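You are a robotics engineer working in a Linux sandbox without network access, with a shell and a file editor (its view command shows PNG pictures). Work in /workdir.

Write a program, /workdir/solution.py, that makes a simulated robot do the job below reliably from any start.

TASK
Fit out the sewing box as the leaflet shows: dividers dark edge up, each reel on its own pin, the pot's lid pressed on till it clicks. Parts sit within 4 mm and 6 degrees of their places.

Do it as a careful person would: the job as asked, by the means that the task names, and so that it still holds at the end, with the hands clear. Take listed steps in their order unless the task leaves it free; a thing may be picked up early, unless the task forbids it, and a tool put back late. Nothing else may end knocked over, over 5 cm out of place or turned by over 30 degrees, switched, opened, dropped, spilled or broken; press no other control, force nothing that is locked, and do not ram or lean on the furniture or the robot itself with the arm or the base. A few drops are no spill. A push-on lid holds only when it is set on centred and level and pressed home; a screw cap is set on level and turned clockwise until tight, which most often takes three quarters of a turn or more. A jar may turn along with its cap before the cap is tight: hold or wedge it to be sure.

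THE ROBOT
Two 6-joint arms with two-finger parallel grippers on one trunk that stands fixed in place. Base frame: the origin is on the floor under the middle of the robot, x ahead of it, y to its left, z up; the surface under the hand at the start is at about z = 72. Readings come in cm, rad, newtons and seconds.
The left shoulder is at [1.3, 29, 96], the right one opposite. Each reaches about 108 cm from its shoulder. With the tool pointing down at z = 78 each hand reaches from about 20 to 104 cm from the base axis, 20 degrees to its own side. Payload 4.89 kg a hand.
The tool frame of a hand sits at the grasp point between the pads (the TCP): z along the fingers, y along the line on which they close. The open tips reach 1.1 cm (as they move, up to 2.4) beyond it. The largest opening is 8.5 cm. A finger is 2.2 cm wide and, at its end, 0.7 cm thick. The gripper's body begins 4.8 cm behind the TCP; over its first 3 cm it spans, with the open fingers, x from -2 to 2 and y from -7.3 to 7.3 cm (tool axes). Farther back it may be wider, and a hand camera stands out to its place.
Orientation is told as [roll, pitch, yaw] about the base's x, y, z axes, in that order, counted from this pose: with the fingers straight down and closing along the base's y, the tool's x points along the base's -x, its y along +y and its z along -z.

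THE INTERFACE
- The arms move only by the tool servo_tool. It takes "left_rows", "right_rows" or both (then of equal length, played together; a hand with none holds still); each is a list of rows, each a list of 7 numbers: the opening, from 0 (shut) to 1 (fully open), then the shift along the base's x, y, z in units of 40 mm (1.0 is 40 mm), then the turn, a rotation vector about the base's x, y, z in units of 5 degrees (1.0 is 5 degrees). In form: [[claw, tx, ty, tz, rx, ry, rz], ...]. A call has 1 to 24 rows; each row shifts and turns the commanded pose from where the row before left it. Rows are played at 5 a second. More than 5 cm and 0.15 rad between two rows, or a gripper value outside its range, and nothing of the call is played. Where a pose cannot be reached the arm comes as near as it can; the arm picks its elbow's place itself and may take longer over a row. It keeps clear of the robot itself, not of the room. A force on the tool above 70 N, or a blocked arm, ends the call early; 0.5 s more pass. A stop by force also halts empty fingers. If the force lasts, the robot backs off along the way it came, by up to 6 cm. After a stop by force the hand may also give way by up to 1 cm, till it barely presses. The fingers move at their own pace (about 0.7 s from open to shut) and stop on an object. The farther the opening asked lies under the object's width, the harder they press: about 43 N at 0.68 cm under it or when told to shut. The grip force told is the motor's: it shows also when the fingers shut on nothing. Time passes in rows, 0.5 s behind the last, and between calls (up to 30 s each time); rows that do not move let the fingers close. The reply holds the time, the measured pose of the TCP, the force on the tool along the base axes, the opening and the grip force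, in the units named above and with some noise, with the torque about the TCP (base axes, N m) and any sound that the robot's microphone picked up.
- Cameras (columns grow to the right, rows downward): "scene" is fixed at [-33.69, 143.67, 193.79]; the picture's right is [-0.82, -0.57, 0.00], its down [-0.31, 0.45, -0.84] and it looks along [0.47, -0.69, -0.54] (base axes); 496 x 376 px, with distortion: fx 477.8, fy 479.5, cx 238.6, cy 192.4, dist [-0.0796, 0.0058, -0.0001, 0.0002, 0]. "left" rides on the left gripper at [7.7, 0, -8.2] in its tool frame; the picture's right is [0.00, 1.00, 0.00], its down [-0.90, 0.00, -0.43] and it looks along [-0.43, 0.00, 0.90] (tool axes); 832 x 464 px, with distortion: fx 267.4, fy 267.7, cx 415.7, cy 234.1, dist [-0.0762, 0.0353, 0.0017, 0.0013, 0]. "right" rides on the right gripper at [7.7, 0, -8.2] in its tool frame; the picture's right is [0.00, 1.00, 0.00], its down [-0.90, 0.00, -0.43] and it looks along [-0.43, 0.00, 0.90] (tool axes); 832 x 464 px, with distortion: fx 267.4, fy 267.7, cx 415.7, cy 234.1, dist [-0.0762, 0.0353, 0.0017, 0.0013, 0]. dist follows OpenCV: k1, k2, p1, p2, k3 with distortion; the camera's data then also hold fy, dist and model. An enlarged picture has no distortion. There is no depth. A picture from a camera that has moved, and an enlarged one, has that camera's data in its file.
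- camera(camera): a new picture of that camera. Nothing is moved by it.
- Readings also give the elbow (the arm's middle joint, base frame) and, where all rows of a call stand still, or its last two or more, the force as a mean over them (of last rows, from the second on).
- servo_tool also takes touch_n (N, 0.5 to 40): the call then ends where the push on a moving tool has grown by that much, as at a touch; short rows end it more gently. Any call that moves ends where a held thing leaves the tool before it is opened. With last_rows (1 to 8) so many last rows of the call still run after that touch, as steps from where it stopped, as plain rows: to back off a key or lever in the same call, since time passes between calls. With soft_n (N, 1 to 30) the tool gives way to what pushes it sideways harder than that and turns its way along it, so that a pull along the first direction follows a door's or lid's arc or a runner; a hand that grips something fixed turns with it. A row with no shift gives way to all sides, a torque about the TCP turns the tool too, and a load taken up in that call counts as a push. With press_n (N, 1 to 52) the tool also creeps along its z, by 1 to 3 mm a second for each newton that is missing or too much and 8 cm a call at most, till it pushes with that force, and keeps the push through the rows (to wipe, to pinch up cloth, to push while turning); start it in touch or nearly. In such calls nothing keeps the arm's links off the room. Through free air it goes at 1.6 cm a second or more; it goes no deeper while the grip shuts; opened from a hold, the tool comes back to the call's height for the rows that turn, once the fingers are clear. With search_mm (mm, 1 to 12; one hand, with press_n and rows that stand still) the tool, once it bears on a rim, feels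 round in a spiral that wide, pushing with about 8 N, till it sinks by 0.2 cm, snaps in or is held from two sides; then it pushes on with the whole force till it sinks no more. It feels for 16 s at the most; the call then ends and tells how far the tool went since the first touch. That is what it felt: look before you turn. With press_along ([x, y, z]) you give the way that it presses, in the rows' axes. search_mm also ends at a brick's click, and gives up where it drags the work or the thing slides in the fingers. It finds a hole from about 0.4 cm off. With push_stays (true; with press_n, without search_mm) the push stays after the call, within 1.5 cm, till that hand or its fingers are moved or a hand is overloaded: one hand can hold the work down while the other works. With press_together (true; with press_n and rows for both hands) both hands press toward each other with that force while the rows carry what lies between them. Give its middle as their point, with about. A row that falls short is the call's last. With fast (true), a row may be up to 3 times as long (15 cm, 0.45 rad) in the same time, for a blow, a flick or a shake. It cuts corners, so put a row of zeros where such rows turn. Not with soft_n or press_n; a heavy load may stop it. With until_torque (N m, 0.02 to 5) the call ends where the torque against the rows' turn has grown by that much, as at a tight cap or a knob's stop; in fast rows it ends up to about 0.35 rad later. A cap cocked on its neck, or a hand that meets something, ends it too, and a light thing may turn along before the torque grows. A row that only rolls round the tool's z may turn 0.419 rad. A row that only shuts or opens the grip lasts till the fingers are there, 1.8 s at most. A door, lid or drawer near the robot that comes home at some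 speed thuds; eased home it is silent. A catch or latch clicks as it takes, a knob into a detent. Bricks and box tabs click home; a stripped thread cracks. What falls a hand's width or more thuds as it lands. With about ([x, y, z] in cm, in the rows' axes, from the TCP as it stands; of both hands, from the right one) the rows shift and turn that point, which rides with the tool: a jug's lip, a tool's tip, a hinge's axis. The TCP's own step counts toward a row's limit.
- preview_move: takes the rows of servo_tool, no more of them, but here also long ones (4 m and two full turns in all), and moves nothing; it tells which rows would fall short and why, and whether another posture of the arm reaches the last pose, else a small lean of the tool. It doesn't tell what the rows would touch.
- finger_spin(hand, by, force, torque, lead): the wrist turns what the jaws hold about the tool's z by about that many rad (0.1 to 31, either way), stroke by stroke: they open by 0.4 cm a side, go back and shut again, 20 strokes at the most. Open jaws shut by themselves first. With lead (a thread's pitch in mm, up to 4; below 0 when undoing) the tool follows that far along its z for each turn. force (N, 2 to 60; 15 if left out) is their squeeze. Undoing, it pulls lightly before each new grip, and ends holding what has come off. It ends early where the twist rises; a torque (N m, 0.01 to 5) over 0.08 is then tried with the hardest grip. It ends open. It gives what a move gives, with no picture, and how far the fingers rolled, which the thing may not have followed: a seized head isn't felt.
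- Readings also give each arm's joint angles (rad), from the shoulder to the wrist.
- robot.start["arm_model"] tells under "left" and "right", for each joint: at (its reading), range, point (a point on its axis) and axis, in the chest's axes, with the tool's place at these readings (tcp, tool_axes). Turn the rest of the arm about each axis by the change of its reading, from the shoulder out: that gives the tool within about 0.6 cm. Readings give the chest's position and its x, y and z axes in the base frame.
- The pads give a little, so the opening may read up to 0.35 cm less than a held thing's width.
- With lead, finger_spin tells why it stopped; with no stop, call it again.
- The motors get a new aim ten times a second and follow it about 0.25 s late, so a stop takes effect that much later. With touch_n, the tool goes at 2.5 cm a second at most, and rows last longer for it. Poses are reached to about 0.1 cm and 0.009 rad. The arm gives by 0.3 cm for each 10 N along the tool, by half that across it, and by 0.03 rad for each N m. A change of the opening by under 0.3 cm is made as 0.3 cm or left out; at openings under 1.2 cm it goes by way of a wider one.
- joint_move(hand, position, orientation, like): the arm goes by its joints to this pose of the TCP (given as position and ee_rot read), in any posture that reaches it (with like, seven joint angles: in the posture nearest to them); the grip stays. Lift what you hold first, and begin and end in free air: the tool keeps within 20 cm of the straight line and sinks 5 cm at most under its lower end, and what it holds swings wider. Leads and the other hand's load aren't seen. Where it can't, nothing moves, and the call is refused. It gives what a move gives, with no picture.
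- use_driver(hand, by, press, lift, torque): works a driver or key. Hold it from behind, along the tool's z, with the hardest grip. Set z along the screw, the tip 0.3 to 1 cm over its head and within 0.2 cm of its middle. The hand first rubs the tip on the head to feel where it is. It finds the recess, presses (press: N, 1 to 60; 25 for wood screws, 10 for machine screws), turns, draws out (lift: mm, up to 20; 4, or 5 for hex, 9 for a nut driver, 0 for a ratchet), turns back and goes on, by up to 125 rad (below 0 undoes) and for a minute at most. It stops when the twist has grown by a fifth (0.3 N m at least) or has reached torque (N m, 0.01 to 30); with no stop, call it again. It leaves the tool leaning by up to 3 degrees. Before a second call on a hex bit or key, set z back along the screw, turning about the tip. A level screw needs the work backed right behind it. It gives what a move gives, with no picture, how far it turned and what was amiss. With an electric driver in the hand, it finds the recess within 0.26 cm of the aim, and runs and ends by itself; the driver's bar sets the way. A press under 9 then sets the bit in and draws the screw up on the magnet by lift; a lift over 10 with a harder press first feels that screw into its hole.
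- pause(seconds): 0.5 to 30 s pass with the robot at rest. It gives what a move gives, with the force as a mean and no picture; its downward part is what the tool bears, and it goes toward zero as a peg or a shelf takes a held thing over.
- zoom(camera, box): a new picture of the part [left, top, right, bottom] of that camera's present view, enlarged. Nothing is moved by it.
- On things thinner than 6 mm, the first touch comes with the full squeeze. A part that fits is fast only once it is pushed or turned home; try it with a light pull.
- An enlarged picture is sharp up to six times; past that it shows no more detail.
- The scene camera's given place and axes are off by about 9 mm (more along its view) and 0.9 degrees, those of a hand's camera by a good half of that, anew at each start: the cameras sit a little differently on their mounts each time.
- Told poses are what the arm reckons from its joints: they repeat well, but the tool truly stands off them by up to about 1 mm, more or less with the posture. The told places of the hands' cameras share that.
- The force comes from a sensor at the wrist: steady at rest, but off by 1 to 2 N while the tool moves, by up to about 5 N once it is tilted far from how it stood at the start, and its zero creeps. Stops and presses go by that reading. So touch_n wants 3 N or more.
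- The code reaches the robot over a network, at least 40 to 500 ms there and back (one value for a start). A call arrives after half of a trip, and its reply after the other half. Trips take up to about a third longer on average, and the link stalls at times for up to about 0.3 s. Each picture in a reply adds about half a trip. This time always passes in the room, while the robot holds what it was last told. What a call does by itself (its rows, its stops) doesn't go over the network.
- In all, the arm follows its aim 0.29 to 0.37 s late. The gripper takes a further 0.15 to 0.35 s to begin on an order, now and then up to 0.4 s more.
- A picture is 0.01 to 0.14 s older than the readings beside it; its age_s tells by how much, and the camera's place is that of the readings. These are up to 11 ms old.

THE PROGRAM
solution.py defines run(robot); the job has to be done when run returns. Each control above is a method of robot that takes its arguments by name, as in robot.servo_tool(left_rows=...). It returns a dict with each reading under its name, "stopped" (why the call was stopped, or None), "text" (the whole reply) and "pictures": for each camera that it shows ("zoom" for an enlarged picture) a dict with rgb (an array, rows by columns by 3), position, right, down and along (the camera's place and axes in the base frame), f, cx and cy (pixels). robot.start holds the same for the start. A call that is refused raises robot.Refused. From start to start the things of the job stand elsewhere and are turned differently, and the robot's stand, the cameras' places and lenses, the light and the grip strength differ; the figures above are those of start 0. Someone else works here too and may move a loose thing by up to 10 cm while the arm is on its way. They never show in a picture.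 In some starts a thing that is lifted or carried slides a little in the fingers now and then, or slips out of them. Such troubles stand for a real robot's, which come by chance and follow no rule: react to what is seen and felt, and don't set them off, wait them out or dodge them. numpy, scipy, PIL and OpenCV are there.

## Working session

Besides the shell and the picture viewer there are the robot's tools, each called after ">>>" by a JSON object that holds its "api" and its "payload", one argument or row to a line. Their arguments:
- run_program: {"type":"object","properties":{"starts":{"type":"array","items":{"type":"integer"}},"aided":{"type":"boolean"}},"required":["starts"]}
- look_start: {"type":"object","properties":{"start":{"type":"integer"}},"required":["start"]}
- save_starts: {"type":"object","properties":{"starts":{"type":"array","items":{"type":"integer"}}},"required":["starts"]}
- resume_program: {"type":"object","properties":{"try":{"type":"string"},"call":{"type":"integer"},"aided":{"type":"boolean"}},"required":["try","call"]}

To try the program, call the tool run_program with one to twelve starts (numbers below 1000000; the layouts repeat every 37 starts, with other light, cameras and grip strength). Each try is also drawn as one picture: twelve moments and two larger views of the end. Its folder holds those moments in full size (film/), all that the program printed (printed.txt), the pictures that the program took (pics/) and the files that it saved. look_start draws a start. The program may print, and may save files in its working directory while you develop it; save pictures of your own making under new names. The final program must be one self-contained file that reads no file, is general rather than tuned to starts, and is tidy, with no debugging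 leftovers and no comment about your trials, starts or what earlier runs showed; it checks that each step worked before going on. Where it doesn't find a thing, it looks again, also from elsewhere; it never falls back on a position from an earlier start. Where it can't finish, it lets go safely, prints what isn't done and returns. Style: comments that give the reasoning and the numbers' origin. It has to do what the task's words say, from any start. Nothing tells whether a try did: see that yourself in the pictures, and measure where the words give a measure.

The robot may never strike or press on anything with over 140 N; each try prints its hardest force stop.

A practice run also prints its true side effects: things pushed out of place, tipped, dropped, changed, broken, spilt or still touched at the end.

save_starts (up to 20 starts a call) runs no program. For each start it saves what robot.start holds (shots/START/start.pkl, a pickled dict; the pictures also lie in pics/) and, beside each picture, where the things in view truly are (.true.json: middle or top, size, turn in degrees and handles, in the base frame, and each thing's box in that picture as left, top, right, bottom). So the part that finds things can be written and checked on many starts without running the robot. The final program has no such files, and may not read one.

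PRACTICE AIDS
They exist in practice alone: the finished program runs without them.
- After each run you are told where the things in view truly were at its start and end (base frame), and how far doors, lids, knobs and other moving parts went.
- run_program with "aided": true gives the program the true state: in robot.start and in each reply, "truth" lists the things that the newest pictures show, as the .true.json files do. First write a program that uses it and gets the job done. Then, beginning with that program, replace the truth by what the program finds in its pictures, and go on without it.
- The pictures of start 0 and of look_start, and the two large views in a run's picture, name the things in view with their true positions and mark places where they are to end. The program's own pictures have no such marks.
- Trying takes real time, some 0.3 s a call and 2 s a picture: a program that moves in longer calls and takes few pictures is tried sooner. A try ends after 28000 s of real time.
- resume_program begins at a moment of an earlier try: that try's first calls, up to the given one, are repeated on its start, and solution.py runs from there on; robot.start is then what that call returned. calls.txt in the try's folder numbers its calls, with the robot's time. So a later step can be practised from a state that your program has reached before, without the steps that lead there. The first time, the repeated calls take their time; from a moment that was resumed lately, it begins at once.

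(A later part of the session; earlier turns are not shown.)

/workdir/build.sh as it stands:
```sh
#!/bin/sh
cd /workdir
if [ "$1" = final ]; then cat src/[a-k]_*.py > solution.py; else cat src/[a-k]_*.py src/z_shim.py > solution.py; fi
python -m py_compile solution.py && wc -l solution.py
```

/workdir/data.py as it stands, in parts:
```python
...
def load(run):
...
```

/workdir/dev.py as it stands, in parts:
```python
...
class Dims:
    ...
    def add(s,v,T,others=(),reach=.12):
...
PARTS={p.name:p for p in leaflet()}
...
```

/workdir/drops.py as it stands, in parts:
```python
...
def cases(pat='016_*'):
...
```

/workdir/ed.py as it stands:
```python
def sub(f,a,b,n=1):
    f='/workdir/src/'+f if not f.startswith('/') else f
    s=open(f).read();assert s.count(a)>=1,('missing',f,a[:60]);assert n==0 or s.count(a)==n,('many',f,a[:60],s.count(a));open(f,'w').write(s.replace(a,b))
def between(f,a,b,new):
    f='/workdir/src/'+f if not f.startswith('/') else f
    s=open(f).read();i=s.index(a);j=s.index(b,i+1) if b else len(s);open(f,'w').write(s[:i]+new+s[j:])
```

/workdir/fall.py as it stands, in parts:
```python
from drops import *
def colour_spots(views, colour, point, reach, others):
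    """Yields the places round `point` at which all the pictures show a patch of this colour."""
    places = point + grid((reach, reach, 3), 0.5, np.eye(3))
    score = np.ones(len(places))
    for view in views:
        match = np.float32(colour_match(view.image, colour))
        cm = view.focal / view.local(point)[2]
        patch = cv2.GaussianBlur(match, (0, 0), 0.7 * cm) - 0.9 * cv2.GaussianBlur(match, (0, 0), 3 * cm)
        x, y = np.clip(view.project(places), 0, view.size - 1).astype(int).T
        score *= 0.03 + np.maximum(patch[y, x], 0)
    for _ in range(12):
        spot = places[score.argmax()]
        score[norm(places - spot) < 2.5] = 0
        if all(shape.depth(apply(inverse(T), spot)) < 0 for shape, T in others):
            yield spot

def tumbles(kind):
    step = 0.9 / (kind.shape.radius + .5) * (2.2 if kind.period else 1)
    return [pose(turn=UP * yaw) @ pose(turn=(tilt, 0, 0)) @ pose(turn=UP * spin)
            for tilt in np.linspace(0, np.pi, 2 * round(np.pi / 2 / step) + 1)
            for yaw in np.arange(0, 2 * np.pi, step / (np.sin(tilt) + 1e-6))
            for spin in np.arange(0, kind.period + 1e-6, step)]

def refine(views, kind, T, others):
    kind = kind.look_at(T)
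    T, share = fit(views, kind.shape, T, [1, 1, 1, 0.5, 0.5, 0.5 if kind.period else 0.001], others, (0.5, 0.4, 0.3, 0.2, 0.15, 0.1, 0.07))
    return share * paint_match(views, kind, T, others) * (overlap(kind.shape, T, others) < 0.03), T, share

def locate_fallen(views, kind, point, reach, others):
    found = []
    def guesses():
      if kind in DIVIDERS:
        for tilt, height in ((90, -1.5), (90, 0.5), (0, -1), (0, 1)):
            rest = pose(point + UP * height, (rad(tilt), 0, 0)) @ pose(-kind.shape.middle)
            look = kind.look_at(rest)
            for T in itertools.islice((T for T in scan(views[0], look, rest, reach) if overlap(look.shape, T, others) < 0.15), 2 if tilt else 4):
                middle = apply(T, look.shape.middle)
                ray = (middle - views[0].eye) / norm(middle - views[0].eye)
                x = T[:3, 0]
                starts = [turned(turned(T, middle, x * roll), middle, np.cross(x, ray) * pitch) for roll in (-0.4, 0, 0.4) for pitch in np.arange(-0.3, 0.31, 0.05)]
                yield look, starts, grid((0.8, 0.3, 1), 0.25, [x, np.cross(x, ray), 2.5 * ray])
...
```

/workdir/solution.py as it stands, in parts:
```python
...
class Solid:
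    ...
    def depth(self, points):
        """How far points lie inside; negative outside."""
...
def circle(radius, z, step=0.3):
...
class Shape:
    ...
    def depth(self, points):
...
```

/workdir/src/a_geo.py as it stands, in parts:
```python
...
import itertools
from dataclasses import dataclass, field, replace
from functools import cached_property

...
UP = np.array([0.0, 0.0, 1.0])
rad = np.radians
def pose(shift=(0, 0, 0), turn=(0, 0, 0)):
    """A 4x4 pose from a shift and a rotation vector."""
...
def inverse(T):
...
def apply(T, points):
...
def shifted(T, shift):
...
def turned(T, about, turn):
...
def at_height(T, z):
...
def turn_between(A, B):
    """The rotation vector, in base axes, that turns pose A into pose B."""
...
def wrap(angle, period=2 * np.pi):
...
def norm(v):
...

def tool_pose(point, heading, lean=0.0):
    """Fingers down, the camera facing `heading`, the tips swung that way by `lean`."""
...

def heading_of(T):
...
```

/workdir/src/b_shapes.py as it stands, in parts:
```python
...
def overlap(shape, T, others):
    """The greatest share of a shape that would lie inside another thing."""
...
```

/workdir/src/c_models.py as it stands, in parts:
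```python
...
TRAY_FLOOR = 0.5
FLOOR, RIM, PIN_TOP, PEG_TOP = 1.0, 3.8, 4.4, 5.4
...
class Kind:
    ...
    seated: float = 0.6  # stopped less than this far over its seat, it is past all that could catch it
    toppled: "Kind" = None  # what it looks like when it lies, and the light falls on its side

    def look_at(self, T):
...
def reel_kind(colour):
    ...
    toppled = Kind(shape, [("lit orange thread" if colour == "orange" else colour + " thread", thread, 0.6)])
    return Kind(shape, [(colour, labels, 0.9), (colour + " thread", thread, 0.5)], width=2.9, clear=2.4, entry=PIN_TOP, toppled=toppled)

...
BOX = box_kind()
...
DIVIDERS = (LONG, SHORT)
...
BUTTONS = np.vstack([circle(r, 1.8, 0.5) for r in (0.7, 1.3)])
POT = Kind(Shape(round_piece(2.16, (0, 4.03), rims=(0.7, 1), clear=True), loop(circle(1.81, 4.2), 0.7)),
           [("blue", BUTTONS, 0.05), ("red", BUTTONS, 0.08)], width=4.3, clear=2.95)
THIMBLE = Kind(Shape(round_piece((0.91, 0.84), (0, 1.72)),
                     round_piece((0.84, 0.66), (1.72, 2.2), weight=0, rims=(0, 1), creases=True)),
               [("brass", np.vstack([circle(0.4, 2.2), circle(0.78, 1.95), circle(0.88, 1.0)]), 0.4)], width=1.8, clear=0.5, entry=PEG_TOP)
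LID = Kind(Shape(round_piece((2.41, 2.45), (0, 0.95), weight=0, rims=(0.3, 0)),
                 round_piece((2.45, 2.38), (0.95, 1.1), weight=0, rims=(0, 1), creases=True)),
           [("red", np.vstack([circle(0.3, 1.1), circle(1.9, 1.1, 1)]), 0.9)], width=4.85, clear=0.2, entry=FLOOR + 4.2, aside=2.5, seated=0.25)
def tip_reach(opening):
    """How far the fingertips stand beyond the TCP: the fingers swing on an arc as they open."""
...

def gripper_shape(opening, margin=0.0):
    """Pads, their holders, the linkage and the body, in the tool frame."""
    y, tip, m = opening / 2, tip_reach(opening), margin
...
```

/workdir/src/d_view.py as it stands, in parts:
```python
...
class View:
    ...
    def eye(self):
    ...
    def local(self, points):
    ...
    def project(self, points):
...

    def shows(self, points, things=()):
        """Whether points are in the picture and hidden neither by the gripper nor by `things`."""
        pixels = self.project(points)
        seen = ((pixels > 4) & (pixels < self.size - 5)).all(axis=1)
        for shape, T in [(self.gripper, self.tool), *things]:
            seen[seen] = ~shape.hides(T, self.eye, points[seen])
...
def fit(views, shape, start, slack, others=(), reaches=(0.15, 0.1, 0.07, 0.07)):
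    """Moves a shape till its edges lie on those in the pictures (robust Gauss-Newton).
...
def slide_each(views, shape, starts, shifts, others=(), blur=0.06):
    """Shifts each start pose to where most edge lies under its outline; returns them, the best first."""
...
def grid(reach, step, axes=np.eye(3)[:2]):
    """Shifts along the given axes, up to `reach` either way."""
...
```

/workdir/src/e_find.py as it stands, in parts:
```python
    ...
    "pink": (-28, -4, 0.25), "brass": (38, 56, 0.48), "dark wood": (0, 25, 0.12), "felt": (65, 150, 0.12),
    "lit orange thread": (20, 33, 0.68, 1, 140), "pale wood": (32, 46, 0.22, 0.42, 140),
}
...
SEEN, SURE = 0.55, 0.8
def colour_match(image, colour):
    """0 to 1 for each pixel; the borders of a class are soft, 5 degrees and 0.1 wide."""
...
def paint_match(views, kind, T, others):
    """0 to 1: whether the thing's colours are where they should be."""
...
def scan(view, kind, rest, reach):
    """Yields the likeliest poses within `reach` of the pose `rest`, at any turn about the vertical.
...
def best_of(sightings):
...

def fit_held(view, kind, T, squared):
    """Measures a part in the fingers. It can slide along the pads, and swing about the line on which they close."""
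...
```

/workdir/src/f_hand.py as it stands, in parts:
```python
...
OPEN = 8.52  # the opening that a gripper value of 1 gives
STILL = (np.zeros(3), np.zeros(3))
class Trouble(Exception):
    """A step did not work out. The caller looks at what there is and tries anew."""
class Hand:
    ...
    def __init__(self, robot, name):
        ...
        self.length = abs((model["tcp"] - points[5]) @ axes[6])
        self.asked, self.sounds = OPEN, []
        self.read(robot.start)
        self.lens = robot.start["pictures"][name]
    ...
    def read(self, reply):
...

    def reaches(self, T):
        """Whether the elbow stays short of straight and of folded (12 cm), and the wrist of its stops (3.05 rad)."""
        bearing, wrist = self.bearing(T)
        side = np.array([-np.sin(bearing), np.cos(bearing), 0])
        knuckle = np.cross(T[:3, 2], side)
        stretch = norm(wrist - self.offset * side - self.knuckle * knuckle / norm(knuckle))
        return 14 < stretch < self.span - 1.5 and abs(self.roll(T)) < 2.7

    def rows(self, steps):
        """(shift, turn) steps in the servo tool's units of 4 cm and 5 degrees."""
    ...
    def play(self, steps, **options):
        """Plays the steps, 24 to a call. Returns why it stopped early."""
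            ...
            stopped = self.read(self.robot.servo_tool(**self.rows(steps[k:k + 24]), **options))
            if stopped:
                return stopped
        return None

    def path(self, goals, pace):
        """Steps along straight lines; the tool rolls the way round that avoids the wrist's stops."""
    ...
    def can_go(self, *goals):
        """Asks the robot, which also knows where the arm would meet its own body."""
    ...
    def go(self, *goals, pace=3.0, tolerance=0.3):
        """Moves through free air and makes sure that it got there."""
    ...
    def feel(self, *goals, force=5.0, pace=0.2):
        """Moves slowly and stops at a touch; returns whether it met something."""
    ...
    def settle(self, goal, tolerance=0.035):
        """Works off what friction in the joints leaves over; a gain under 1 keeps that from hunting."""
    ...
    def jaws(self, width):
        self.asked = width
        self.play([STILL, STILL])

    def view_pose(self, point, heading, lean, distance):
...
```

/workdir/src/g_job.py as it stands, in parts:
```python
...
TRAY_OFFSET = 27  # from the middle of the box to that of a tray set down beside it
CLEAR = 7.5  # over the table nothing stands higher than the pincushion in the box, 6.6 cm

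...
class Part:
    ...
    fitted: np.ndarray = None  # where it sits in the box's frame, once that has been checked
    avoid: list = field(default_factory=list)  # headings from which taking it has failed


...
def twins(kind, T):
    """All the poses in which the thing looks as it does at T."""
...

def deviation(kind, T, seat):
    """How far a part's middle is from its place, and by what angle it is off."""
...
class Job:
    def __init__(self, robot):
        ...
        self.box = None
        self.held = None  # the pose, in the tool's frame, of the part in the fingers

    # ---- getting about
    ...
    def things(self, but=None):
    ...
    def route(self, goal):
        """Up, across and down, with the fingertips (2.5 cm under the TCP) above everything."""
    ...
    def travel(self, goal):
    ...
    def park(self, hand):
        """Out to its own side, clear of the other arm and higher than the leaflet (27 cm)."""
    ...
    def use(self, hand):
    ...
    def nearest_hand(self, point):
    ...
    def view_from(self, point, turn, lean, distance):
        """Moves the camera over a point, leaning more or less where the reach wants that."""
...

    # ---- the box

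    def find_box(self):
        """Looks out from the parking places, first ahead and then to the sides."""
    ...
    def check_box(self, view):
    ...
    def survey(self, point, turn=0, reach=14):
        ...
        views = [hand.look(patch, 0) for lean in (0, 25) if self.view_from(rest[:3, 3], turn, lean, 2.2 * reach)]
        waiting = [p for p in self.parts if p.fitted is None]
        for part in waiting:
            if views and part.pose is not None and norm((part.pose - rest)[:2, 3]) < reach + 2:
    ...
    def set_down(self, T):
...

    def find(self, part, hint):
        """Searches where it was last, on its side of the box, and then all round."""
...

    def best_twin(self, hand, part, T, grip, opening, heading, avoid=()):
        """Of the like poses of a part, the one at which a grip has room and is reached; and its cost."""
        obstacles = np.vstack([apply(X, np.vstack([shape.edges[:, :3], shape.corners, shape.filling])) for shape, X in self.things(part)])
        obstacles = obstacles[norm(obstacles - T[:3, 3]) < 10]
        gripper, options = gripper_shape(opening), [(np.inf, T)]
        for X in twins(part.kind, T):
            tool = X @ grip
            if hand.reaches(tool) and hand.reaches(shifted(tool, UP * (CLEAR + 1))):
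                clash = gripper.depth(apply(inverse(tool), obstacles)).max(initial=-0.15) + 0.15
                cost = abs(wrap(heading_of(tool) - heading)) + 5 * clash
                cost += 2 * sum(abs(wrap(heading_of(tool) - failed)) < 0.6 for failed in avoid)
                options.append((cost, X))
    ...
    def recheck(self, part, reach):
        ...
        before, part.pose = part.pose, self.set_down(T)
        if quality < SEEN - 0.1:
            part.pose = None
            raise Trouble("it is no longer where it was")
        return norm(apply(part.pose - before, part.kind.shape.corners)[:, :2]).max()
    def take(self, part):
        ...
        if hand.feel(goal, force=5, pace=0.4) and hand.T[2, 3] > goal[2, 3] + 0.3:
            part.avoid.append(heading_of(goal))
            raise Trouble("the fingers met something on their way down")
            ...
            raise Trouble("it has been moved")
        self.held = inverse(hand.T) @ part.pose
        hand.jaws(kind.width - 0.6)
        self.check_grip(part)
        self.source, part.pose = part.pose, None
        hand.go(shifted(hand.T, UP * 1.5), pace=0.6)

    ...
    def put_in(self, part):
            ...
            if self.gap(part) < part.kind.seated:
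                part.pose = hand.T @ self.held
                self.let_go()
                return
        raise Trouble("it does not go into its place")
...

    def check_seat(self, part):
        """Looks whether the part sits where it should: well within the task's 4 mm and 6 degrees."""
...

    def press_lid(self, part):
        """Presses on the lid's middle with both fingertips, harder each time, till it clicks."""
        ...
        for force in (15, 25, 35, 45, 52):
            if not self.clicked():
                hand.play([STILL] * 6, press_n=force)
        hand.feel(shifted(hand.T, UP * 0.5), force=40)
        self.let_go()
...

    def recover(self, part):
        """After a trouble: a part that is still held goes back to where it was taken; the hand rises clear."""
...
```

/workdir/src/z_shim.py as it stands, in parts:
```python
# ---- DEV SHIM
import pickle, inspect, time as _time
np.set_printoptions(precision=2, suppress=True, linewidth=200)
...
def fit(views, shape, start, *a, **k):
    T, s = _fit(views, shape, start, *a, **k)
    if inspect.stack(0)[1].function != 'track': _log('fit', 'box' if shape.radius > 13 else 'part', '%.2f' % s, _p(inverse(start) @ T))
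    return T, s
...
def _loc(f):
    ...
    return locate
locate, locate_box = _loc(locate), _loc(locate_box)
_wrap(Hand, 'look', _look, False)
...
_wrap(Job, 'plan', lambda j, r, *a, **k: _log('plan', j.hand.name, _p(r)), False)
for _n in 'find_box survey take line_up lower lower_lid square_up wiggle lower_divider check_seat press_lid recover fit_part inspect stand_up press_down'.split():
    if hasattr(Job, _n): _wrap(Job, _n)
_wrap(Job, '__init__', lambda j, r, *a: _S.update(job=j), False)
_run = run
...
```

```bash
cd /workdir && cp -r src src_bak_012 && python - <<'E'
from ed import *
# ---- perception
sub('e_find.py','''def fit_held(''','''def colour_spots(views, colour, point, reach, others):
    """Yields the places round `point` at which the pictures agree on a small patch of this colour."""
    places = point + grid((reach, reach, 3), 0.5, np.eye(3))
    score = np.ones(len(places))
    for view in views:
        match, cm = np.float32(colour_match(view.image, colour)), view.focal / view.local(point)[2]
        patch = cv2.GaussianBlur(match, (0, 0), 0.7 * cm) - 0.9 * cv2.GaussianBlur(match, (0, 0), 3 * cm)
        x, y = np.clip(view.project(places), 0, view.size - 1).astype(int).T
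        score *= 0.03 + np.maximum(patch[y, x], 0) * view.frames(places)
    for _ in range(12):
        spot = places[score.argmax()]
        score[norm(places - spot) < 2.5] = 0
        if all(shape.depth(apply(inverse(T), spot)) < 0 for shape, T in others):
            yield spot


def tumbled_guesses(views, kind, point, reach, others):
    """A small part is tried in all attitudes where its colour is. Yields a shape, its poses and shifts for them."""
    look = kind.toppled or kind
    colour, points, _ = look.paint[0]
    step = rad(26 if kind.period else 16)
    attitudes = [pose(turn=UP * yaw) @ pose(turn=(tilt, 0, 0)) @ pose(turn=UP * spin) @ pose(-points.mean(axis=0))
                 for tilt in np.linspace(0, np.pi, 2 * round(np.pi / 2 / step) + 1)
                 for yaw in np.arange(0, 2 * np.pi, step / (np.sin(tilt) + 1e-6))
                 for spin in np.arange(0, kind.period + 1e-6, step)]
    for spot in itertools.islice(colour_spots(views, colour, point, reach, others), 3 if reach > 5 else 1):
        yield look.shape, [shifted(T, spot) for T in attitudes], grid(look.shape.radius / 4, 0.3, np.diag([1, 1, 2]))


def divider_guesses(views, kind, point, reach, others):
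    """A divider is sought flat and on edge in the view from above. That leaves its height and its slope open."""
    for tilt, height in ((90, -1.5), (90, 0.5), (0, -1), (0, 1)):
        rest = pose(point + UP * height, (rad(tilt), 0, 0)) @ pose(-kind.shape.middle)
        look = kind.look_at(rest)
        free = (T for T in scan(views[0], look, rest, reach) if overlap(look.shape, T, others) < 0.15)
        for T in itertools.islice(free, 2 if tilt else 4):
            middle, x = apply(T, look.shape.middle), T[:3, 0]
            ray = unit(middle - views[0].eye)
            starts = [turned(turned(T, middle, x * roll), middle, np.cross(x, ray) * slope)
                      for roll in (-0.4, 0, 0.4) for slope in np.linspace(-0.3, 0.3, 13)]
            yield look.shape, starts, grid((0.8, 0.3, 1), 0.25, [x, np.cross(x, ray), 2.5 * ray])


def track_fallen(views, kind, T, others):
    """Measures a thing near pose T that may be tilted any way. Returns the quality and the pose."""
    look, slack = kind.look_at(T), [1, 1, 1, 0.5, 0.5, 0.5 if kind.period else 0.001]
    T, share = fit(views, look.shape, T, slack, others, (0.5, 0.4, 0.3, 0.2, 0.15, 0.1, 0.07))
    return share * paint_match(views, look, T, others) * (overlap(look.shape, T, others) < 0.03), T


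def locate_fallen(views, kind, point, reach, others):
    """Sightings of a part that lies anyhow within `reach` of `point`."""
    found = []
    for shape, starts, shifts in (divider_guesses if kind in DIVIDERS else tumbled_guesses)(views, kind, point, reach, others):
        found += [track_fallen(views, kind, T, others) for T in slide_each(views, shape, starts, shifts, blur=0.15)[:6]]
        if best_of(found)[0] > SURE:
            break
    return found


def fit_held(''')
sub('a_geo.py','''def tool_pose(''','''def unit(v):
    return v / norm(v)[..., None]


def tilt_of(T):
    return np.arccos(np.clip(T[2, 2], -1, 1))


def tool_pose(''')
sub('d_view.py','''    def shows(self, points, things=()):
        """Whether points are in the picture and hidden neither by the gripper nor by `things`."""
        pixels = self.project(points)
        seen = ((pixels > 4) & (pixels < self.size - 5)).all(axis=1)
''','''    def frames(self, points):
        pixels = self.project(points)
        return ((pixels > 4) & (pixels < self.size - 5)).all(axis=1)

    def shows(self, points, things=()):
        """Whether points are in the picture and hidden neither by the gripper nor by `things`."""
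        seen = self.frames(points)
''')
sub('e_find.py','''    "lit orange thread":''','''    "blue button": (170, 260, 0.08), "lit orange thread":''')
sub('c_models.py','[("blue", BUTTONS, 0.05), ("red"','[("blue button", BUTTONS, 0.04), ("red"')
# ---- hand
sub('f_hand.py','''        self.asked, self.sounds = OPEN, []
''','''        self.asked, self.gripping, self.sounds = OPEN, False, []
''')
between('f_hand.py','    def reaches','    def rows','''    def reaches(self, T):
        """Whether the elbow stays short of straight and of folded, and the wrist off the table and its stops (3.05 rad)."""
        bearing, wrist = self.bearing(T)
        side = np.array([-np.sin(bearing), np.cos(bearing), 0])
        forearm_end = wrist - self.offset * side - self.knuckle * unit(np.cross(T[:3, 2], side))
        return 14 < norm(forearm_end) < self.span - 1.5 and (self.base + forearm_end)[2] > self.table + 10 and abs(self.roll(T)) < 2.7

''')
sub('f_hand.py','''            if stopped:
                return stopped
        return None''','''            if stopped and self.gripping and "left the tool" in stopped:
                self.gripping = False
                raise Trouble("it slipped out of the fingers")
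            if stopped:
                return stopped
        return None''')
sub('f_hand.py','''        self.asked = width
        self.play([STILL, STILL])
''','''        self.asked, self.gripping = width, False
        self.play([STILL, STILL])

    def grip(self, width):
        """Asked for 6 mm less than the width, the fingers press with about 40 N."""
        self.jaws(width - 0.6)
        self.gripping = self.opening > width - 0.35
        if not self.gripping:
            raise Trouble("the fingers shut on nothing")

    def backed(self, distance):
        return self.T @ pose(-UP * distance)
''')
# ---- job
sub('g_job.py','''    avoid: list = field(default_factory=list)  # headings from which taking it has failed
''','''    last: np.ndarray = None  # where to look first, once it has been lost
    avoid: list = field(default_factory=list)  # tool poses at which taking it has failed
''')
sub('g_job.py','''        self.held = None  # the pose, in the tool's frame, of the part in the fingers
''','''        self.part = None  # the one being worked on
        self.source = None  # the pose from which it was taken
        self.held = None  # its pose in the tool's frame, while it is in the fingers
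''')
sub('g_job.py','abs(wrap(heading_of(tool) - failed)) < 0.6','norm(turn_between(tool, failed)) < 0.6')
sub('g_job.py','part.avoid.append(heading_of(goal))','part.avoid.append(goal)')
sub('g_job.py','''        self.held = inverse(hand.T) @ part.pose
        hand.jaws(kind.width - 0.6)
        self.check_grip(part)
        self.source, part.pose = part.pose, None
''','''        held = inverse(hand.T) @ part.pose
        hand.grip(kind.width)
        self.check_grip(part)
        self.held, self.source, part.pose = held, part.pose, None
''')
sub('g_job.py','''    # ---- the box
''','''    def look_round(self, point, reach):
        """Three pictures from well apart, which fix all six freedoms of a thing."""
        patch, views = point + circle(reach, 0, reach), []
        for turn, lean in ((0, 5), (60, 35), (-60, 35), (0, 40), (30, 30), (-30, 30)):
            if len(views) < 3 and self.view_from(point, turn, lean, 17 + reach):
                views.append(self.hand.look(patch, 0))
        if len(views) < 2:
            raise Trouble("the camera cannot be brought round it")
        return views

    # ---- the box
''')
sub('g_job.py','''        waiting = [p for p in self.parts if p.fitted is None]
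''','''        # Of two like parts the later is served first, so that the one that is missing is missed at once.
        waiting = [p for p in self.parts[::-1] if p.fitted is None]
''')
between('g_job.py','    def find(self','    def best_twin','''    def find(self, part, upset):
        """Searches where it was last, on its side of the box, and then all round.

        A part that may have been `upset` is looked at from all sides even if it seems to stand.
        """
        def beside(x, y):
            return apply(self.box, (x * part.side, y, 0))

        searches = [] if part.last is None else [(part.last, 0, 15)]
        searches += [(beside(TRAY_OFFSET, 2), 0, 14), (beside(TRAY_OFFSET, 2), -40, 18)]
        searches += [(beside(x, y), 0, 16) for x, y in ((5, 0), (45, 2), (27, -16), (0, -16), (-27, 2))]
        for point, turn, reach in searches:
            if part.pose is None and part.fitted is None:
                self.survey(point, turn, reach)
                if part.pose is None or upset:
                    self.salvage(part, point)
        if part.pose is None and part.fitted is None:
            raise Trouble("it is not in sight")

    def obstacles(self, part, point):
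        """Points on and in the other things that are near enough to be in the gripper's way."""
        points = np.vstack([apply(T, np.vstack([shape.edges[:, :3], shape.corners, shape.filling])) for shape, T in self.things(part)])
        return points[norm(points - point) < 10]

''')
between('g_job.py','        obstacles = np.vstack([apply(X, np.vstack','        for X in twins(part.kind, T):','''        obstacles, options = self.obstacles(part, T[:3, 3]), [(np.inf, T)]
''')
between('g_job.py','                clash = gripper.depth','                cost += 2','''                cost = abs(wrap(heading_of(tool) - heading)) + 5 * clash(tool, opening, obstacles)
''')
sub('g_job.py','''def deviation(''','''def clash(tool, opening, obstacles):
    """How deep the gripper, with 1.5 mm to spare, would cut into the obstacles."""
    return gripper_shape(round(opening, 1)).depth(apply(inverse(tool), obstacles)).max(initial=-0.15) + 0.15


@dataclass
class Pick:
    """A way to pick up a fallen part, and to set it down again better."""
    tool: np.ndarray
    width: float
    spare: float  # the fingers may be stopped this far short and still hold it
    lean: float  # of the tool, as it sets the part down
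    flat: bool  # a divider, squarely held by its two long edges
    cost: float


def picks(kind, T):
    """Yields grips that close level. Leaning the tool then turns the part about that line, by up to 85 degrees."""
    shape, divider = kind.shape, kind in DIVIDERS
    size, lines = np.ptp(shape.corners, axis=0), []
    for edge in (T[:3, 2], T[:3, 1], *(X[:3, 0] for X in twins(kind, T))):
        y = np.cross(UP, edge)
        if norm(y) > 0.3 and all(unit(y) @ other < 0.995 for other in lines):
            lines += [unit(y), -unit(y)]
    if divider:
        spots = [(k * size[0], 0, size[2] / 2) for k in (-0.42, -0.3, 0, 0.3, 0.42)]
    else:
        spots = [(0, 0, k * min(size[2], 4.4)) for k in (0.72, 0.5)]
    for y, (rank, spot) in itertools.product(lines, enumerate(spots)):
        across, width, spot = abs(y @ T[:3, :3]), np.ptp(apply(T, shape.corners) @ y), apply(T, spot)
        skew = np.arccos(min(1, max(across[2], across[:2].max() if kind.period else norm(across[:2]))))
        if width > OPEN - 1.2 or skew > (0.8 if divider else 0.45):
            continue
        # `square` is the lean at which the tool would point straight at the part's top, or else at a side.
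        ahead, endwise = np.cross(y, UP), across[2] > 0.7
        top = T[:3, 0 if endwise or divider else 2]
        square = np.arctan2(-top @ ahead, top[2])
        if endwise or divider:
            square = wrap(square, np.pi / 2) * bool(kind.period)
        section = apply(T, shape.corners * (not divider, 1, 1))[:, 2] + divider * (spot - apply(T, shape.middle))[2]
        for lean in {np.clip(square, rad(-20), rad(35)), *([] if divider else rad([-20, 0, 20]))}:
            # Let go less than 27 degrees from a face, it settles on that face; each quarter turn left takes another round.
            wanted = [(abs(k), wrap(lean - square - k * np.pi / 2)) for k in (0, 1, -1, 2)]
            rounds, ideal = next(option for option in wanted if rad(-20 - 27) < option[1] < rad(65 + 27))
            final = np.clip(ideal, rad(-20), rad(65))
            bite = min(spot[2] - section.min() - 0.08, 1.2 if divider else 0.9)
            tool = tool_pose(spot, np.arctan2(ahead[1], ahead[0]), lean) @ pose(-UP * tip_reach(width))
            tool = shifted(tool, UP * (1.1 * abs(np.sin(lean)) * (not divider) - bite))
            cost = 1.5 * (rounds + endwise) + 3 * skew + 1.5 * abs(ideal - final) + 0.5 * abs(lean) + 0.2 * rank * (not divider)
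            yield Pick(tool, width, max(bite - 0.25, 0.25), final, divider and endwise and skew < 0.14, cost)


def deviation(''')
between('g_job.py','    def check_seat','    def press_lid','''    def accept(self, part, T):
        """Notes a part as fitted if pose T is well within the task's 4 mm and 6 degrees of its place."""
        off, angle = deviation(part.kind, T, self.box @ part.seat)
        if off < 0.35 and angle < rad(4):
            part.pose, part.fitted = None, inverse(self.box) @ T

    def check_seats(self, parts):
        """Looks whether parts sit in their places; in doubt, again from all sides."""
        self.hand.jaws(OPEN)
        view = self.hand.look(apply(self.box, BOX.shape.corners))
        self.check_box(view)
        for part in parts:
            shape, seat = part.kind.shape, self.box @ part.seat
            part.fitted, part.last = None, apply(seat, shape.middle)
            for doubt in (False, True):
                if part.fitted is None:
                    views = self.look_round(part.last, shape.radius + 2) if doubt else [view]
                    T, share = fit(views, shape, seat, [0.15, 0.15, 0.1, 0.01, 0.02, 0.02], self.things(part), (0.3, 0.2, 0.1, 0.07))
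                    if share > 0.4:
                        self.accept(part, T)
            if part.fitted is None:
                raise Trouble(f"the {part.name} does not sit in its place")

''')
sub('g_job.py','''                part.pose = hand.T @ self.held
                self.let_go()
''','''                part.fitted = part.seat
                self.let_go()
''')
sub('g_job.py','''        if not self.clicked():
            raise Trouble("it did not click")''','''        if not self.clicked():
            part.fitted = None
            raise Trouble("it did not click")''')
between('g_job.py','    def recover',None,'''    # ---- a part that has fallen

    def salvage(self, part, point):
        """Looks for a part that lies anyhow near `point`, and stands it up on the bare table."""
        kind = part.kind
        for _ in range(6):
            T, part.pose = self.find_fallen(part, point), None
            if T is None:
                return
            if kind.reversible and T[2, 2] < 0:
                T = turned(T, apply(T, kind.shape.middle), np.pi * T[:3, 0])
            point = part.last = apply(T, kind.shape.middle)
            if tilt_of(T) < rad(4) and T[2, 3] < self.hand.table + TRAY_FLOOR + 0.25:
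                part.pose = self.set_down(T)
            elif kind is not LID:
                self.accept(part, T)
            if part.pose is not None or part.fitted is not None:
                return
            pick = self.pick_up(part, T)
            if pick and pick.flat:
                self.hand_over(part)
            elif pick:
                self.lay_down(part, pick.lean)
            point = part.last
            self.use(self.nearest_hand(point))

    def find_fallen(self, part, point):
        """A wide search, unless the part is known roughly, and then a close one. Returns its pose."""
        kind, others, T = part.kind, self.things(part), part.pose
        if T is None:
            point = np.r_[point[:2], self.hand.table + 3.5]
            quality, T = best_of(locate_fallen(self.look_round(point, 16), kind, point, 16, others))
            if quality < 0.15:
                return None
        point = apply(T, kind.shape.middle)
        views = self.look_round(point, kind.shape.radius + 3)
        found = [track_fallen(views, kind, T, others)]
        if found[0][0] < SURE:
            found += locate_fallen(views, kind, point, 5, others)
        quality, T = best_of(found)
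        if quality < SEEN - 0.05 and part.pose is not None:
            part.pose = None
            return self.find_fallen(part, point)
        return T if quality > SEEN - 0.05 else None

    def pick_up(self, part, T):
        """Takes a fallen part by the grip that has most room and gains most. Returns that grip if it holds."""
        hand, kind, options = self.hand, part.kind, []
        for X in [T, turned(T, apply(T, kind.shape.middle), np.pi * T[:3, 0])][:1 + kind.reversible]:
            for pick in picks(kind, X):
                cost = pick.cost + 5 * clash(pick.tool, pick.width + 0.8, self.obstacles(part, pick.tool[:3, 3]))
                cost += 1.5 * sum(norm((pick.tool - failed)[:3, 3]) < 3 and abs(pick.tool[:3, 1] @ failed[:3, 1]) > 0.8 for failed in part.avoid)
                options.append((cost + 0.1 * abs(hand.roll(pick.tool)), pick, X))
        for _, pick, X in sorted(options, key=lambda option: option[0]):
            above = at_height(pick.tool, max(pick.tool[2, 3] + 4, hand.table + CLEAR + 3.5))
            if hand.can_go(*self.route(above), pick.tool):
                break
        else:
            raise Trouble("it lies where the hand cannot get at it")
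        hand.asked = pick.width + 0.8
        self.travel(above)
        hand.settle(above, 0.06)
        if hand.feel(shifted(pick.tool, UP * 0.8), pace=0.4) or hand.feel(pick.tool, force=4, pace=0.12):
            if hand.T[2, 3] > pick.tool[2, 3] + pick.spare - 0.1:
                part.avoid.append(pick.tool)
                part.pose = T
                hand.go(above, pace=1)
                return None
            hand.go(shifted(hand.T, UP * 0.15))
        held = inverse(hand.T) @ X
        # A divider that is taken askew may turn in the fingers till they hold its faces.
        hand.grip(np.ptp(kind.shape.corners, axis=0)[:2].min())
        self.held, self.source = held, X
        hand.go(shifted(hand.T, UP * 1.5), pace=0.5)
        hand.go(at_height(hand.T, hand.table + CARRY), pace=1.5)
        return pick

    def bare_spots(self, part):
        """Free places on the table in front of the box and the trays, those in reach of both arms first."""
        spots = apply(self.box, [(x, y, 0) for y in (-18, -21) for x in (0, -12, 12, -24, 24)])
        room = part.kind.shape.radius + 5
        free = [spot for spot in spots if all(norm(T[:3, 3] - spot) > room for _, T in self.things(part))]
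        return sorted(free, key=lambda spot: norm(spot[:2] - (50, 0)))

    def lay_down(self, part, lean):
        """Sets the held part on a bare spot, with the gripper's body away from the box."""
        hand, kind = self.hand, part.kind
        for spot, turn in itertools.product(self.bare_spots(part), (90, -90) if kind in DIVIDERS else (0, 30, -30, 60, -60, 85, -85)):
            tool = tool_pose(spot, self.forward + rad(turn), lean)
            if kind in DIVIDERS and (tool @ self.held)[2, 2] < -0.7:
                tool = tool @ pose(turn=(0.5, 0, 0))  # upside down, it is made to tip onto its face
            corners = apply(tool @ self.held, kind.shape.corners)
            tool = shifted(tool, spot - (*corners[:, :2].mean(axis=0), corners[:, 2].min()))
            if hand.can_go(at_height(tool, hand.table + CARRY), tool):
                return self.release_at(part, tool)
        raise Trouble("there is no bare spot to set it on")

    def release_at(self, part, tool):
        """Lowers the held part till it bears on the table, and draws the fingers back along themselves."""
        hand = self.hand
        hand.go(at_height(tool, hand.table + CARRY), shifted(tool, UP * 5), pace=2)
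        if not (hand.feel(shifted(tool, UP * 1.0), pace=0.4) or hand.feel(shifted(tool, -UP * 1.5), force=4, pace=0.12)):
            raise Trouble("there is no table under it")
        part.pose, self.held = hand.T @ self.held, None
        part.last = apply(part.pose, part.kind.shape.middle)
        hand.go(shifted(hand.T, UP * 0.1))
        hand.jaws(hand.opening + 0.5)
        hand.jaws(hand.opening + 1.5)
        hand.go(hand.backed(4), shifted(hand.backed(4), UP * 12), pace=1.5)

    def hand_over(self, part):
        """No lean turns a flat divider on edge, so the other hand takes it by its faces in mid-air.

        The two tools stand at right angles, each tilted by 45 degrees toward its own side.
        """
        giver, taker = self.hand, next(hand for hand in self.hands if hand is not self.hand)
        x = inverse(self.held)[0, 3]
        options = []
        for rank, spot in enumerate(self.bare_spots(part)):
            for yaw, heading in itertools.product(np.arange(8) * np.pi / 4, (0, np.pi)):
                taking = tool_pose((x - 7 * np.sign(x + 1), 0, 1.1 + tip_reach(0.5)), heading)
                station = pose(spot + UP * CARRY, UP * yaw) @ pose(turn=(-np.sign(self.held[2, 1]) * np.pi / 4, 0, 0))
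                given, taken = station @ inverse(self.held), station @ taking
                stood = min((pose(spot, UP * (self.forward + turn)) @ taking for turn in rad([-75, 75, -105, 105])), key=lambda T: abs(taker.roll(T)))
                apart = unit(taken[:2, 2]) @ unit(giver.base - taker.base)[:2]
                if apart > 0.5 and giver.reaches(given) and taker.reaches(taken) and taker.reaches(stood):
                    options.append((0.3 * rank - 2 * apart + 0.2 * abs(taker.roll(taken)), given, taken, stood))
        for _, given, taken, stood in sorted(options, key=lambda option: option[0]):
            if giver.can_go(given):
                break
        else:
            return self.lay_down(part, 0)
        giver.go(given, pace=2)
        taker.asked = 3.0
        taker.go(taken @ pose(-UP * 15), taken @ pose(-UP * 3))
        taker.settle(taken @ pose(-UP * 3), 0.06)
        if taker.feel(taken, pace=0.3):
            self.park(taker)
            raise Trouble("the other hand met it on the way")
        taker.grip(part.kind.width)
        self.held, self.hand = inverse(taken) @ given @ self.held, taker
        giver.jaws(giver.opening + 2)
        giver.go(giver.backed(15))
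        self.park(giver)
        self.release_at(part, stood)
        self.use(giver)

    # ---- the whole job

    def recover(self, part):
        """After a trouble: a part that is still held goes back to where it was taken; the hand rises clear."""
        hand = self.hand
        if self.held is not None:
            # What falls lands a little behind the place where the arm comes to a halt.
            back = (self.source - hand.T)[:3, 3] * (1, 1, 0)
            part.last = hand.T[:3, 3] + back * min(1, 5 / (norm(back) + 1e-6))
            if hand.gripping:
                with suppress(Trouble):
                    hand.go(at_height(hand.T, max(hand.T[2, 3], hand.table + CARRY)), pace=1)
                    tool = self.source @ inverse(self.held)
                    hand.go(at_height(tool, hand.T[2, 3]), shifted(tool, UP * CLEAR))
                    hand.settle(shifted(tool, UP * CLEAR))
                    hand.feel(shifted(tool, -UP * 0.5), pace=0.3)
                    part.last = self.source[:3, 3]
        elif part.pose is not None:
            part.last = part.pose[:3, 3]
        part.pose = None
        self.let_go()

    def fit_part(self, part):
        self.part, upset = part, part.last is not None
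        for attempt in range(5):
            try:
                self.find(part, upset)
                if part.fitted is None:
                    self.take(part)
                    upset = True
                    self.hand.sounds.clear()
                    self.put_in(part)
                self.check_seats([part])
                if part.kind is LID:
                    self.press_lid(part)
                return
            except Trouble as trouble:
                print(f"{part.name}: {trouble}")
                upset |= attempt > 0
                self.recover(part)
        raise Trouble(f"the {part.name} could not be fitted")

    def inspect(self):
        """A last look at everything. The lid hides the pot, and stands for it."""
        self.view_from(apply(self.box, UP * 2.5), 0, 5, 26)
        self.check_seats([part for part in self.parts if part is not self.pot])

    def work(self):
        self.find_box()
        for part in self.parts:
            self.fit_part(part)
        self.inspect()


def run(robot):
    job = Job(robot)
    try:
        job.work()
    except Trouble as trouble:
        print(f"Stopped: {trouble}.")
    undone = [part.name for part in job.parts if part.fitted is None]
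    print("Not fitted: " + ", ".join(undone) if undone else "The sewing box is fitted out.")
''')
sub('g_job.py','''        if quality < SEEN - 0.1:
            part.pose = None
            raise''','''        if quality < SEEN - 0.1:
            raise''')
sub('g_job.py','''CLEAR = 7.5''','''CARRY = 20  # the tool's height over the table while it turns a fallen part, which may hang down by 10 cm
CLEAR = 7.5''')
sub('a_geo.py','from dataclasses','from contextlib import suppress\nfrom dataclasses')
sub('a_geo.py','import cached_property','import cache, cached_property')
sub('c_models.py','def gripper_shape','@cache\ndef gripper_shape')
sub('c_models.py','''    toppled: "Kind" = None''','''    reversible: bool = False  # it is the same upside down
    toppled: "Kind" = None''')
sub('c_models.py','entry=PIN_TOP, toppled=toppled)','entry=PIN_TOP, reversible=True, toppled=toppled)')
# ---- shim
sub('z_shim.py',"'find_box survey take line_up lower lower_lid square_up wiggle lower_divider check_seat press_lid recover fit_part inspect stand_up press_down'","'find_box survey take line_up lower lower_lid square_up wiggle lower_divider check_seats press_lid recover fit_part inspect salvage lay_down release_at hand_over'")
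sub('z_shim.py',"_wrap(Job, '__init__'","""def _err(part, T):
    ts = [t for t in _S['reply'].get('truth') or [] if part.name.split()[-2 if ' ' in part.name else 0] in t['name'].split()]
    t = min(ts, key=lambda t: norm(t['centre'] - apply(T, part.kind.shape.middle)), default=None)
    return 'tilt %.0f ' % np.degrees(tilt_of(T)) + ('true tilt %s err %s' % (t['tilt'], apply(T, part.kind.shape.middle) - t['centre']) if t else '')
_wrap(Job, 'find_fallen', lambda j, r, part, *a: _log('fallen', r is not None and (_p(inverse(j.box) @ r), _err(part, r))))
_wrap(Job, 'pick_up', lambda j, r, *a: _log('picked', r and (_p(r.tool), 'w %.2f lean %.0f flat %s cost %.2f' % (r.width, np.degrees(r.lean), r.flat, r.cost))))
_wrap(Job, '__init__'""")
sub('z_shim.py',"if inspect.stack(0)[1].function != 'track':","if sys._getframe(1).f_code.co_name != 'track' and 'locate_fallen' not in [sys._getframe(i).f_code.co_name for i in (2, 3)]:")
sub('z_shim.py',"import pickle,","import sys, pickle,")
sub('z_shim.py',"locate, locate_box = _loc(locate), _loc(locate_box)","locate, locate_box, locate_fallen = _loc(locate), _loc(locate_box), _loc(locate_fallen)")
E
cat > exp_salv.py <<'E'

_line_up = Job.line_up; _dropped = set()
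def _drop(self, part):
    k = self.parts.index(part)
    if k in DROP and k not in _dropped:
        _dropped.add(k); hand = self.hand
        rng = np.random.default_rng(int(abs(self.hands[0].lens['f'] * 1000)) + k)
        high = self.over_seat(part, CLEAR + .5); up = at_height(hand.T, high[2, 3])
        a = hand.path([up], 2.5); steps = hand.path([up, high], 2.5); n = len(steps) - len(a)
        m = len(a) + (int(rng.integers(0, 3)) if rng.random() < .6 else int(rng.integers(0, n - 2)))
        rows = hand.rows(steps[:m + 4][:24])
        for r in list(rows.values())[0][m:]: r[0] = (part.kind.width + .6) / OPEN
        hand.read(hand.robot.servo_tool(**rows)); hand.gripping = False
        raise Trouble('DROPPED')
    _line_up(self, part)
Job.line_up = _drop
def _work(self):
    self.find_box()
    for k in DO:
        with suppress(Trouble): self.fit_part(self.parts[k])
Job.work = _work
E
./build.sh && cat exp_salv.py >> solution.py && echo "DROP = DO = range(4)" >> solution.py
python - <<'E'
from drops import *
C=cases();RES=pickle.load(open('/tmp/fall.pkl','rb'))
def sh(k,T):
    P=sorted(picks(k,T),key=lambda p:p.cost);print(len(P),'tilt',np.degrees(tilt_of(T)).round())
    for p in P[:2]+P[-1:]:
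        held=inverse(p.tool)@T;X=tool_pose((0,0,0),0,p.lean)@held
        print('  cost %.2f w %.2f pick %.0f put %.0f flat %s resid %.0f'%(p.cost,p.width,180-np.degrees(tilt_of(p.tool)),np.degrees(p.lean),p.flat,np.degrees(tilt_of(X))),'tip in part',apply(inverse(held),UP*tip_reach(p.width)))
for i in (12,21,34,35,43):sh(PARTS[C[i]['name']].kind,RES[i][0][0][1])
for k in (PARTS['red reel'].kind,THIMBLE,LID):
  for a in (0,25,90):sh(k,pose(turn=UP*1.)@pose(turn=(rad(a),0,0))@pose(turn=UP*.4))
E
```

```text
1757 solution.py
10 tilt 90.0
  cost 1.63 w 2.80 pick 13 put 0 flat True resid 90 tip in part [-8.901 -0.168  1.401]
  cost 1.63 w 2.80 pick 13 put 0 flat True resid 90 tip in part [-6.369 -0.168  1.401]
  cost 1.63 w 2.80 pick 13 put 0 flat True resid 90 tip in part [ 8.823 -0.168  1.401]
30 tilt 75.0
  cost 0.20 w 4.64 pick 20 put 55 flat False resid 0 tip in part [-0.004  0.507  3.036]
  cost 0.29 w 4.64 pick 0 put 65 flat False resid 10 tip in part [-0.006  0.871  2.942]
  cost 2.65 w 6.42 pick 20 put -20 flat False resid 75 tip in part [-0.004  0.507  2.068]
10 tilt 11.0
  cost 0.11 w 0.51 pick 11 put 0 flat False resid 0 tip in part [-9.101  0.005  0.224]
  cost 0.11 w 0.51 pick 11 put 0 flat False resid 0 tip in part [-6.569  0.005  0.224]
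  cost 0.11 w 0.51 pick 11 put 0 flat False resid 0 tip in part [8.623 0.005 0.224]
10 tilt 121.0
  cost 3.11 w 2.66 pick 0 put 0 flat False resid 121 tip in part [-6.847 -0.731  1.836]
  cost 3.11 w 2.66 pick 0 put 0 flat False resid 121 tip in part [-4.891 -0.731  1.836]
  cost 3.11 w 2.66 pick 0 put 0 flat False resid 121 tip in part [ 6.845 -0.731  1.836]
10 tilt 16.0
  cost 0.22 w 0.58 pick 16 put 0 flat False resid 2 tip in part [-8.539  0.031  0.245]
  cost 0.22 w 0.58 pick 16 put 0 flat False resid 2 tip in part [-6.007  0.031  0.245]
  cost 0.22 w 0.58 pick 16 put 0 flat False resid 2 tip in part [9.185 0.031 0.245]
144 tilt 0.0
  cost 0.00 w 2.91 pick 0 put 0 flat False resid 0 tip in part [-0.     0.     2.268]
  cost 0.00 w 2.91 pick 0 put 0 flat False resid 0 tip in part [0.    0.    2.268]
  cost 0.37 w 2.91 pick 20 put -20 flat False resid 0 tip in part [-0.    -0.     1.676]
198 tilt 25.0
  cost 0.00 w 2.91 pick 0 put 25 flat False resid 0 tip in part [-0.148 -0.35   2.352]
  cost 0.13 w 2.91 pick 0 put -20 flat False resid 5 tip in part [-0.148 -0.35   2.352]
  cost 1.84 w 4.42 pick 20 put -20 flat False resid 25 tip in part [-0.086 -0.204  1.725]
26 tilt 90.0
  cost 0.31 w 2.91 pick 20 put 65 flat False resid 5 tip in part [-0.204 -0.482  3.168]
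  cost 0.51 w 2.91 pick 20 put 65 flat False resid 5 tip in part [-0.204 -0.482  2.2  ]
  cost 2.01 w 2.91 pick 35 put 35 flat False resid 90 tip in part [-0.105 -0.248  2.2  ]
144 tilt 0.0
  cost 0.00 w 1.81 pick 0 put 0 flat False resid 0 tip in part [-0.     0.     0.684]
  cost 0.00 w 1.81 pick 0 put 0 flat False resid 0 tip in part [0.    0.    0.684]
  cost 0.37 w 1.81 pick 20 put -20 flat False resid 0 tip in part [-0.    -0.     0.576]
198 tilt 25.0
  cost 0.00 w 1.81 pick 0 put 25 flat False resid 0 tip in part [-0.148 -0.35   0.768]
  cost 0.13 w 1.81 pick 0 put -20 flat False resid 5 tip in part [-0.148 -0.35   0.768]
  cost 1.84 w 2.31 pick 20 put -20 flat False resid 25 tip in part [-0.086 -0.204  0.625]
26 tilt 90.0
  cost 0.31 w 1.81 pick 20 put 65 flat False resid 5 tip in part [-0.173 -0.408  1.584]
  cost 0.51 w 1.81 pick 20 put 65 flat False resid 5 tip in part [-0.173 -0.408  1.1  ]
  cost 2.01 w 1.81 pick 35 put 35 flat False resid 90 tip in part [-0.073 -0.174  1.1  ]
144 tilt 0.0
  cost 0.00 w 4.90 pick 0 put 0 flat False resid 0 tip in part [-0.   -0.    0.08]
  cost 0.00 w 4.90 pick 0 put 0 flat False resid 0 tip in part [-0.    0.    0.08]
  cost 0.37 w 4.90 pick 20 put -20 flat False resid 0 tip in part [-0.     0.     0.456]
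198 tilt 25.0
  cost 0.00 w 4.90 pick 0 put 25 flat False resid 0 tip in part [-0.148 -0.35  -0.024]
  cost 0.13 w 4.90 pick 0 put -20 flat False resid 5 tip in part [-0.148 -0.35  -0.024]
  cost 1.84 w 4.84 pick 20 put -20 flat False resid 25 tip in part [-0.086 -0.204  0.075]
26 tilt 90.0
  cost 0.31 w 4.90 pick 20 put 65 flat False resid 5 tip in part [-0.204 -0.482  0.792]
  cost 0.51 w 4.90 pick 20 put 65 flat False resid 5 tip in part [-0.204 -0.482  0.55 ]
  cost 2.01 w 4.90 pick 35 put 35 flat False resid 90 tip in part [-0.105 -0.248  0.55 ]
```

```bash
cd /workdir && python - <<'E'
from ed import *
sub('g_job.py','1.2 if divider else 0.9)','0.3 + endwise if divider else 0.9)')
sub('g_job.py','for k in (-0.42, -0.3, 0, 0.3, 0.42)]','for k in (0, -0.28, 0.28, -0.42, 0.42)]')
sub('g_job.py',' + 0.2 * rank * (not divider)',' + 0.1 * rank')
E
cat > mk.sh <<'E'
#!/bin/sh
cd /workdir; ./build.sh && cat exp_salv.py >> solution.py && echo "$1" >> solution.py
E
chmod +x mk.sh; ./mk.sh "DROP = DO = (0, 1, 2)"
```

```text
1757 solution.py
```

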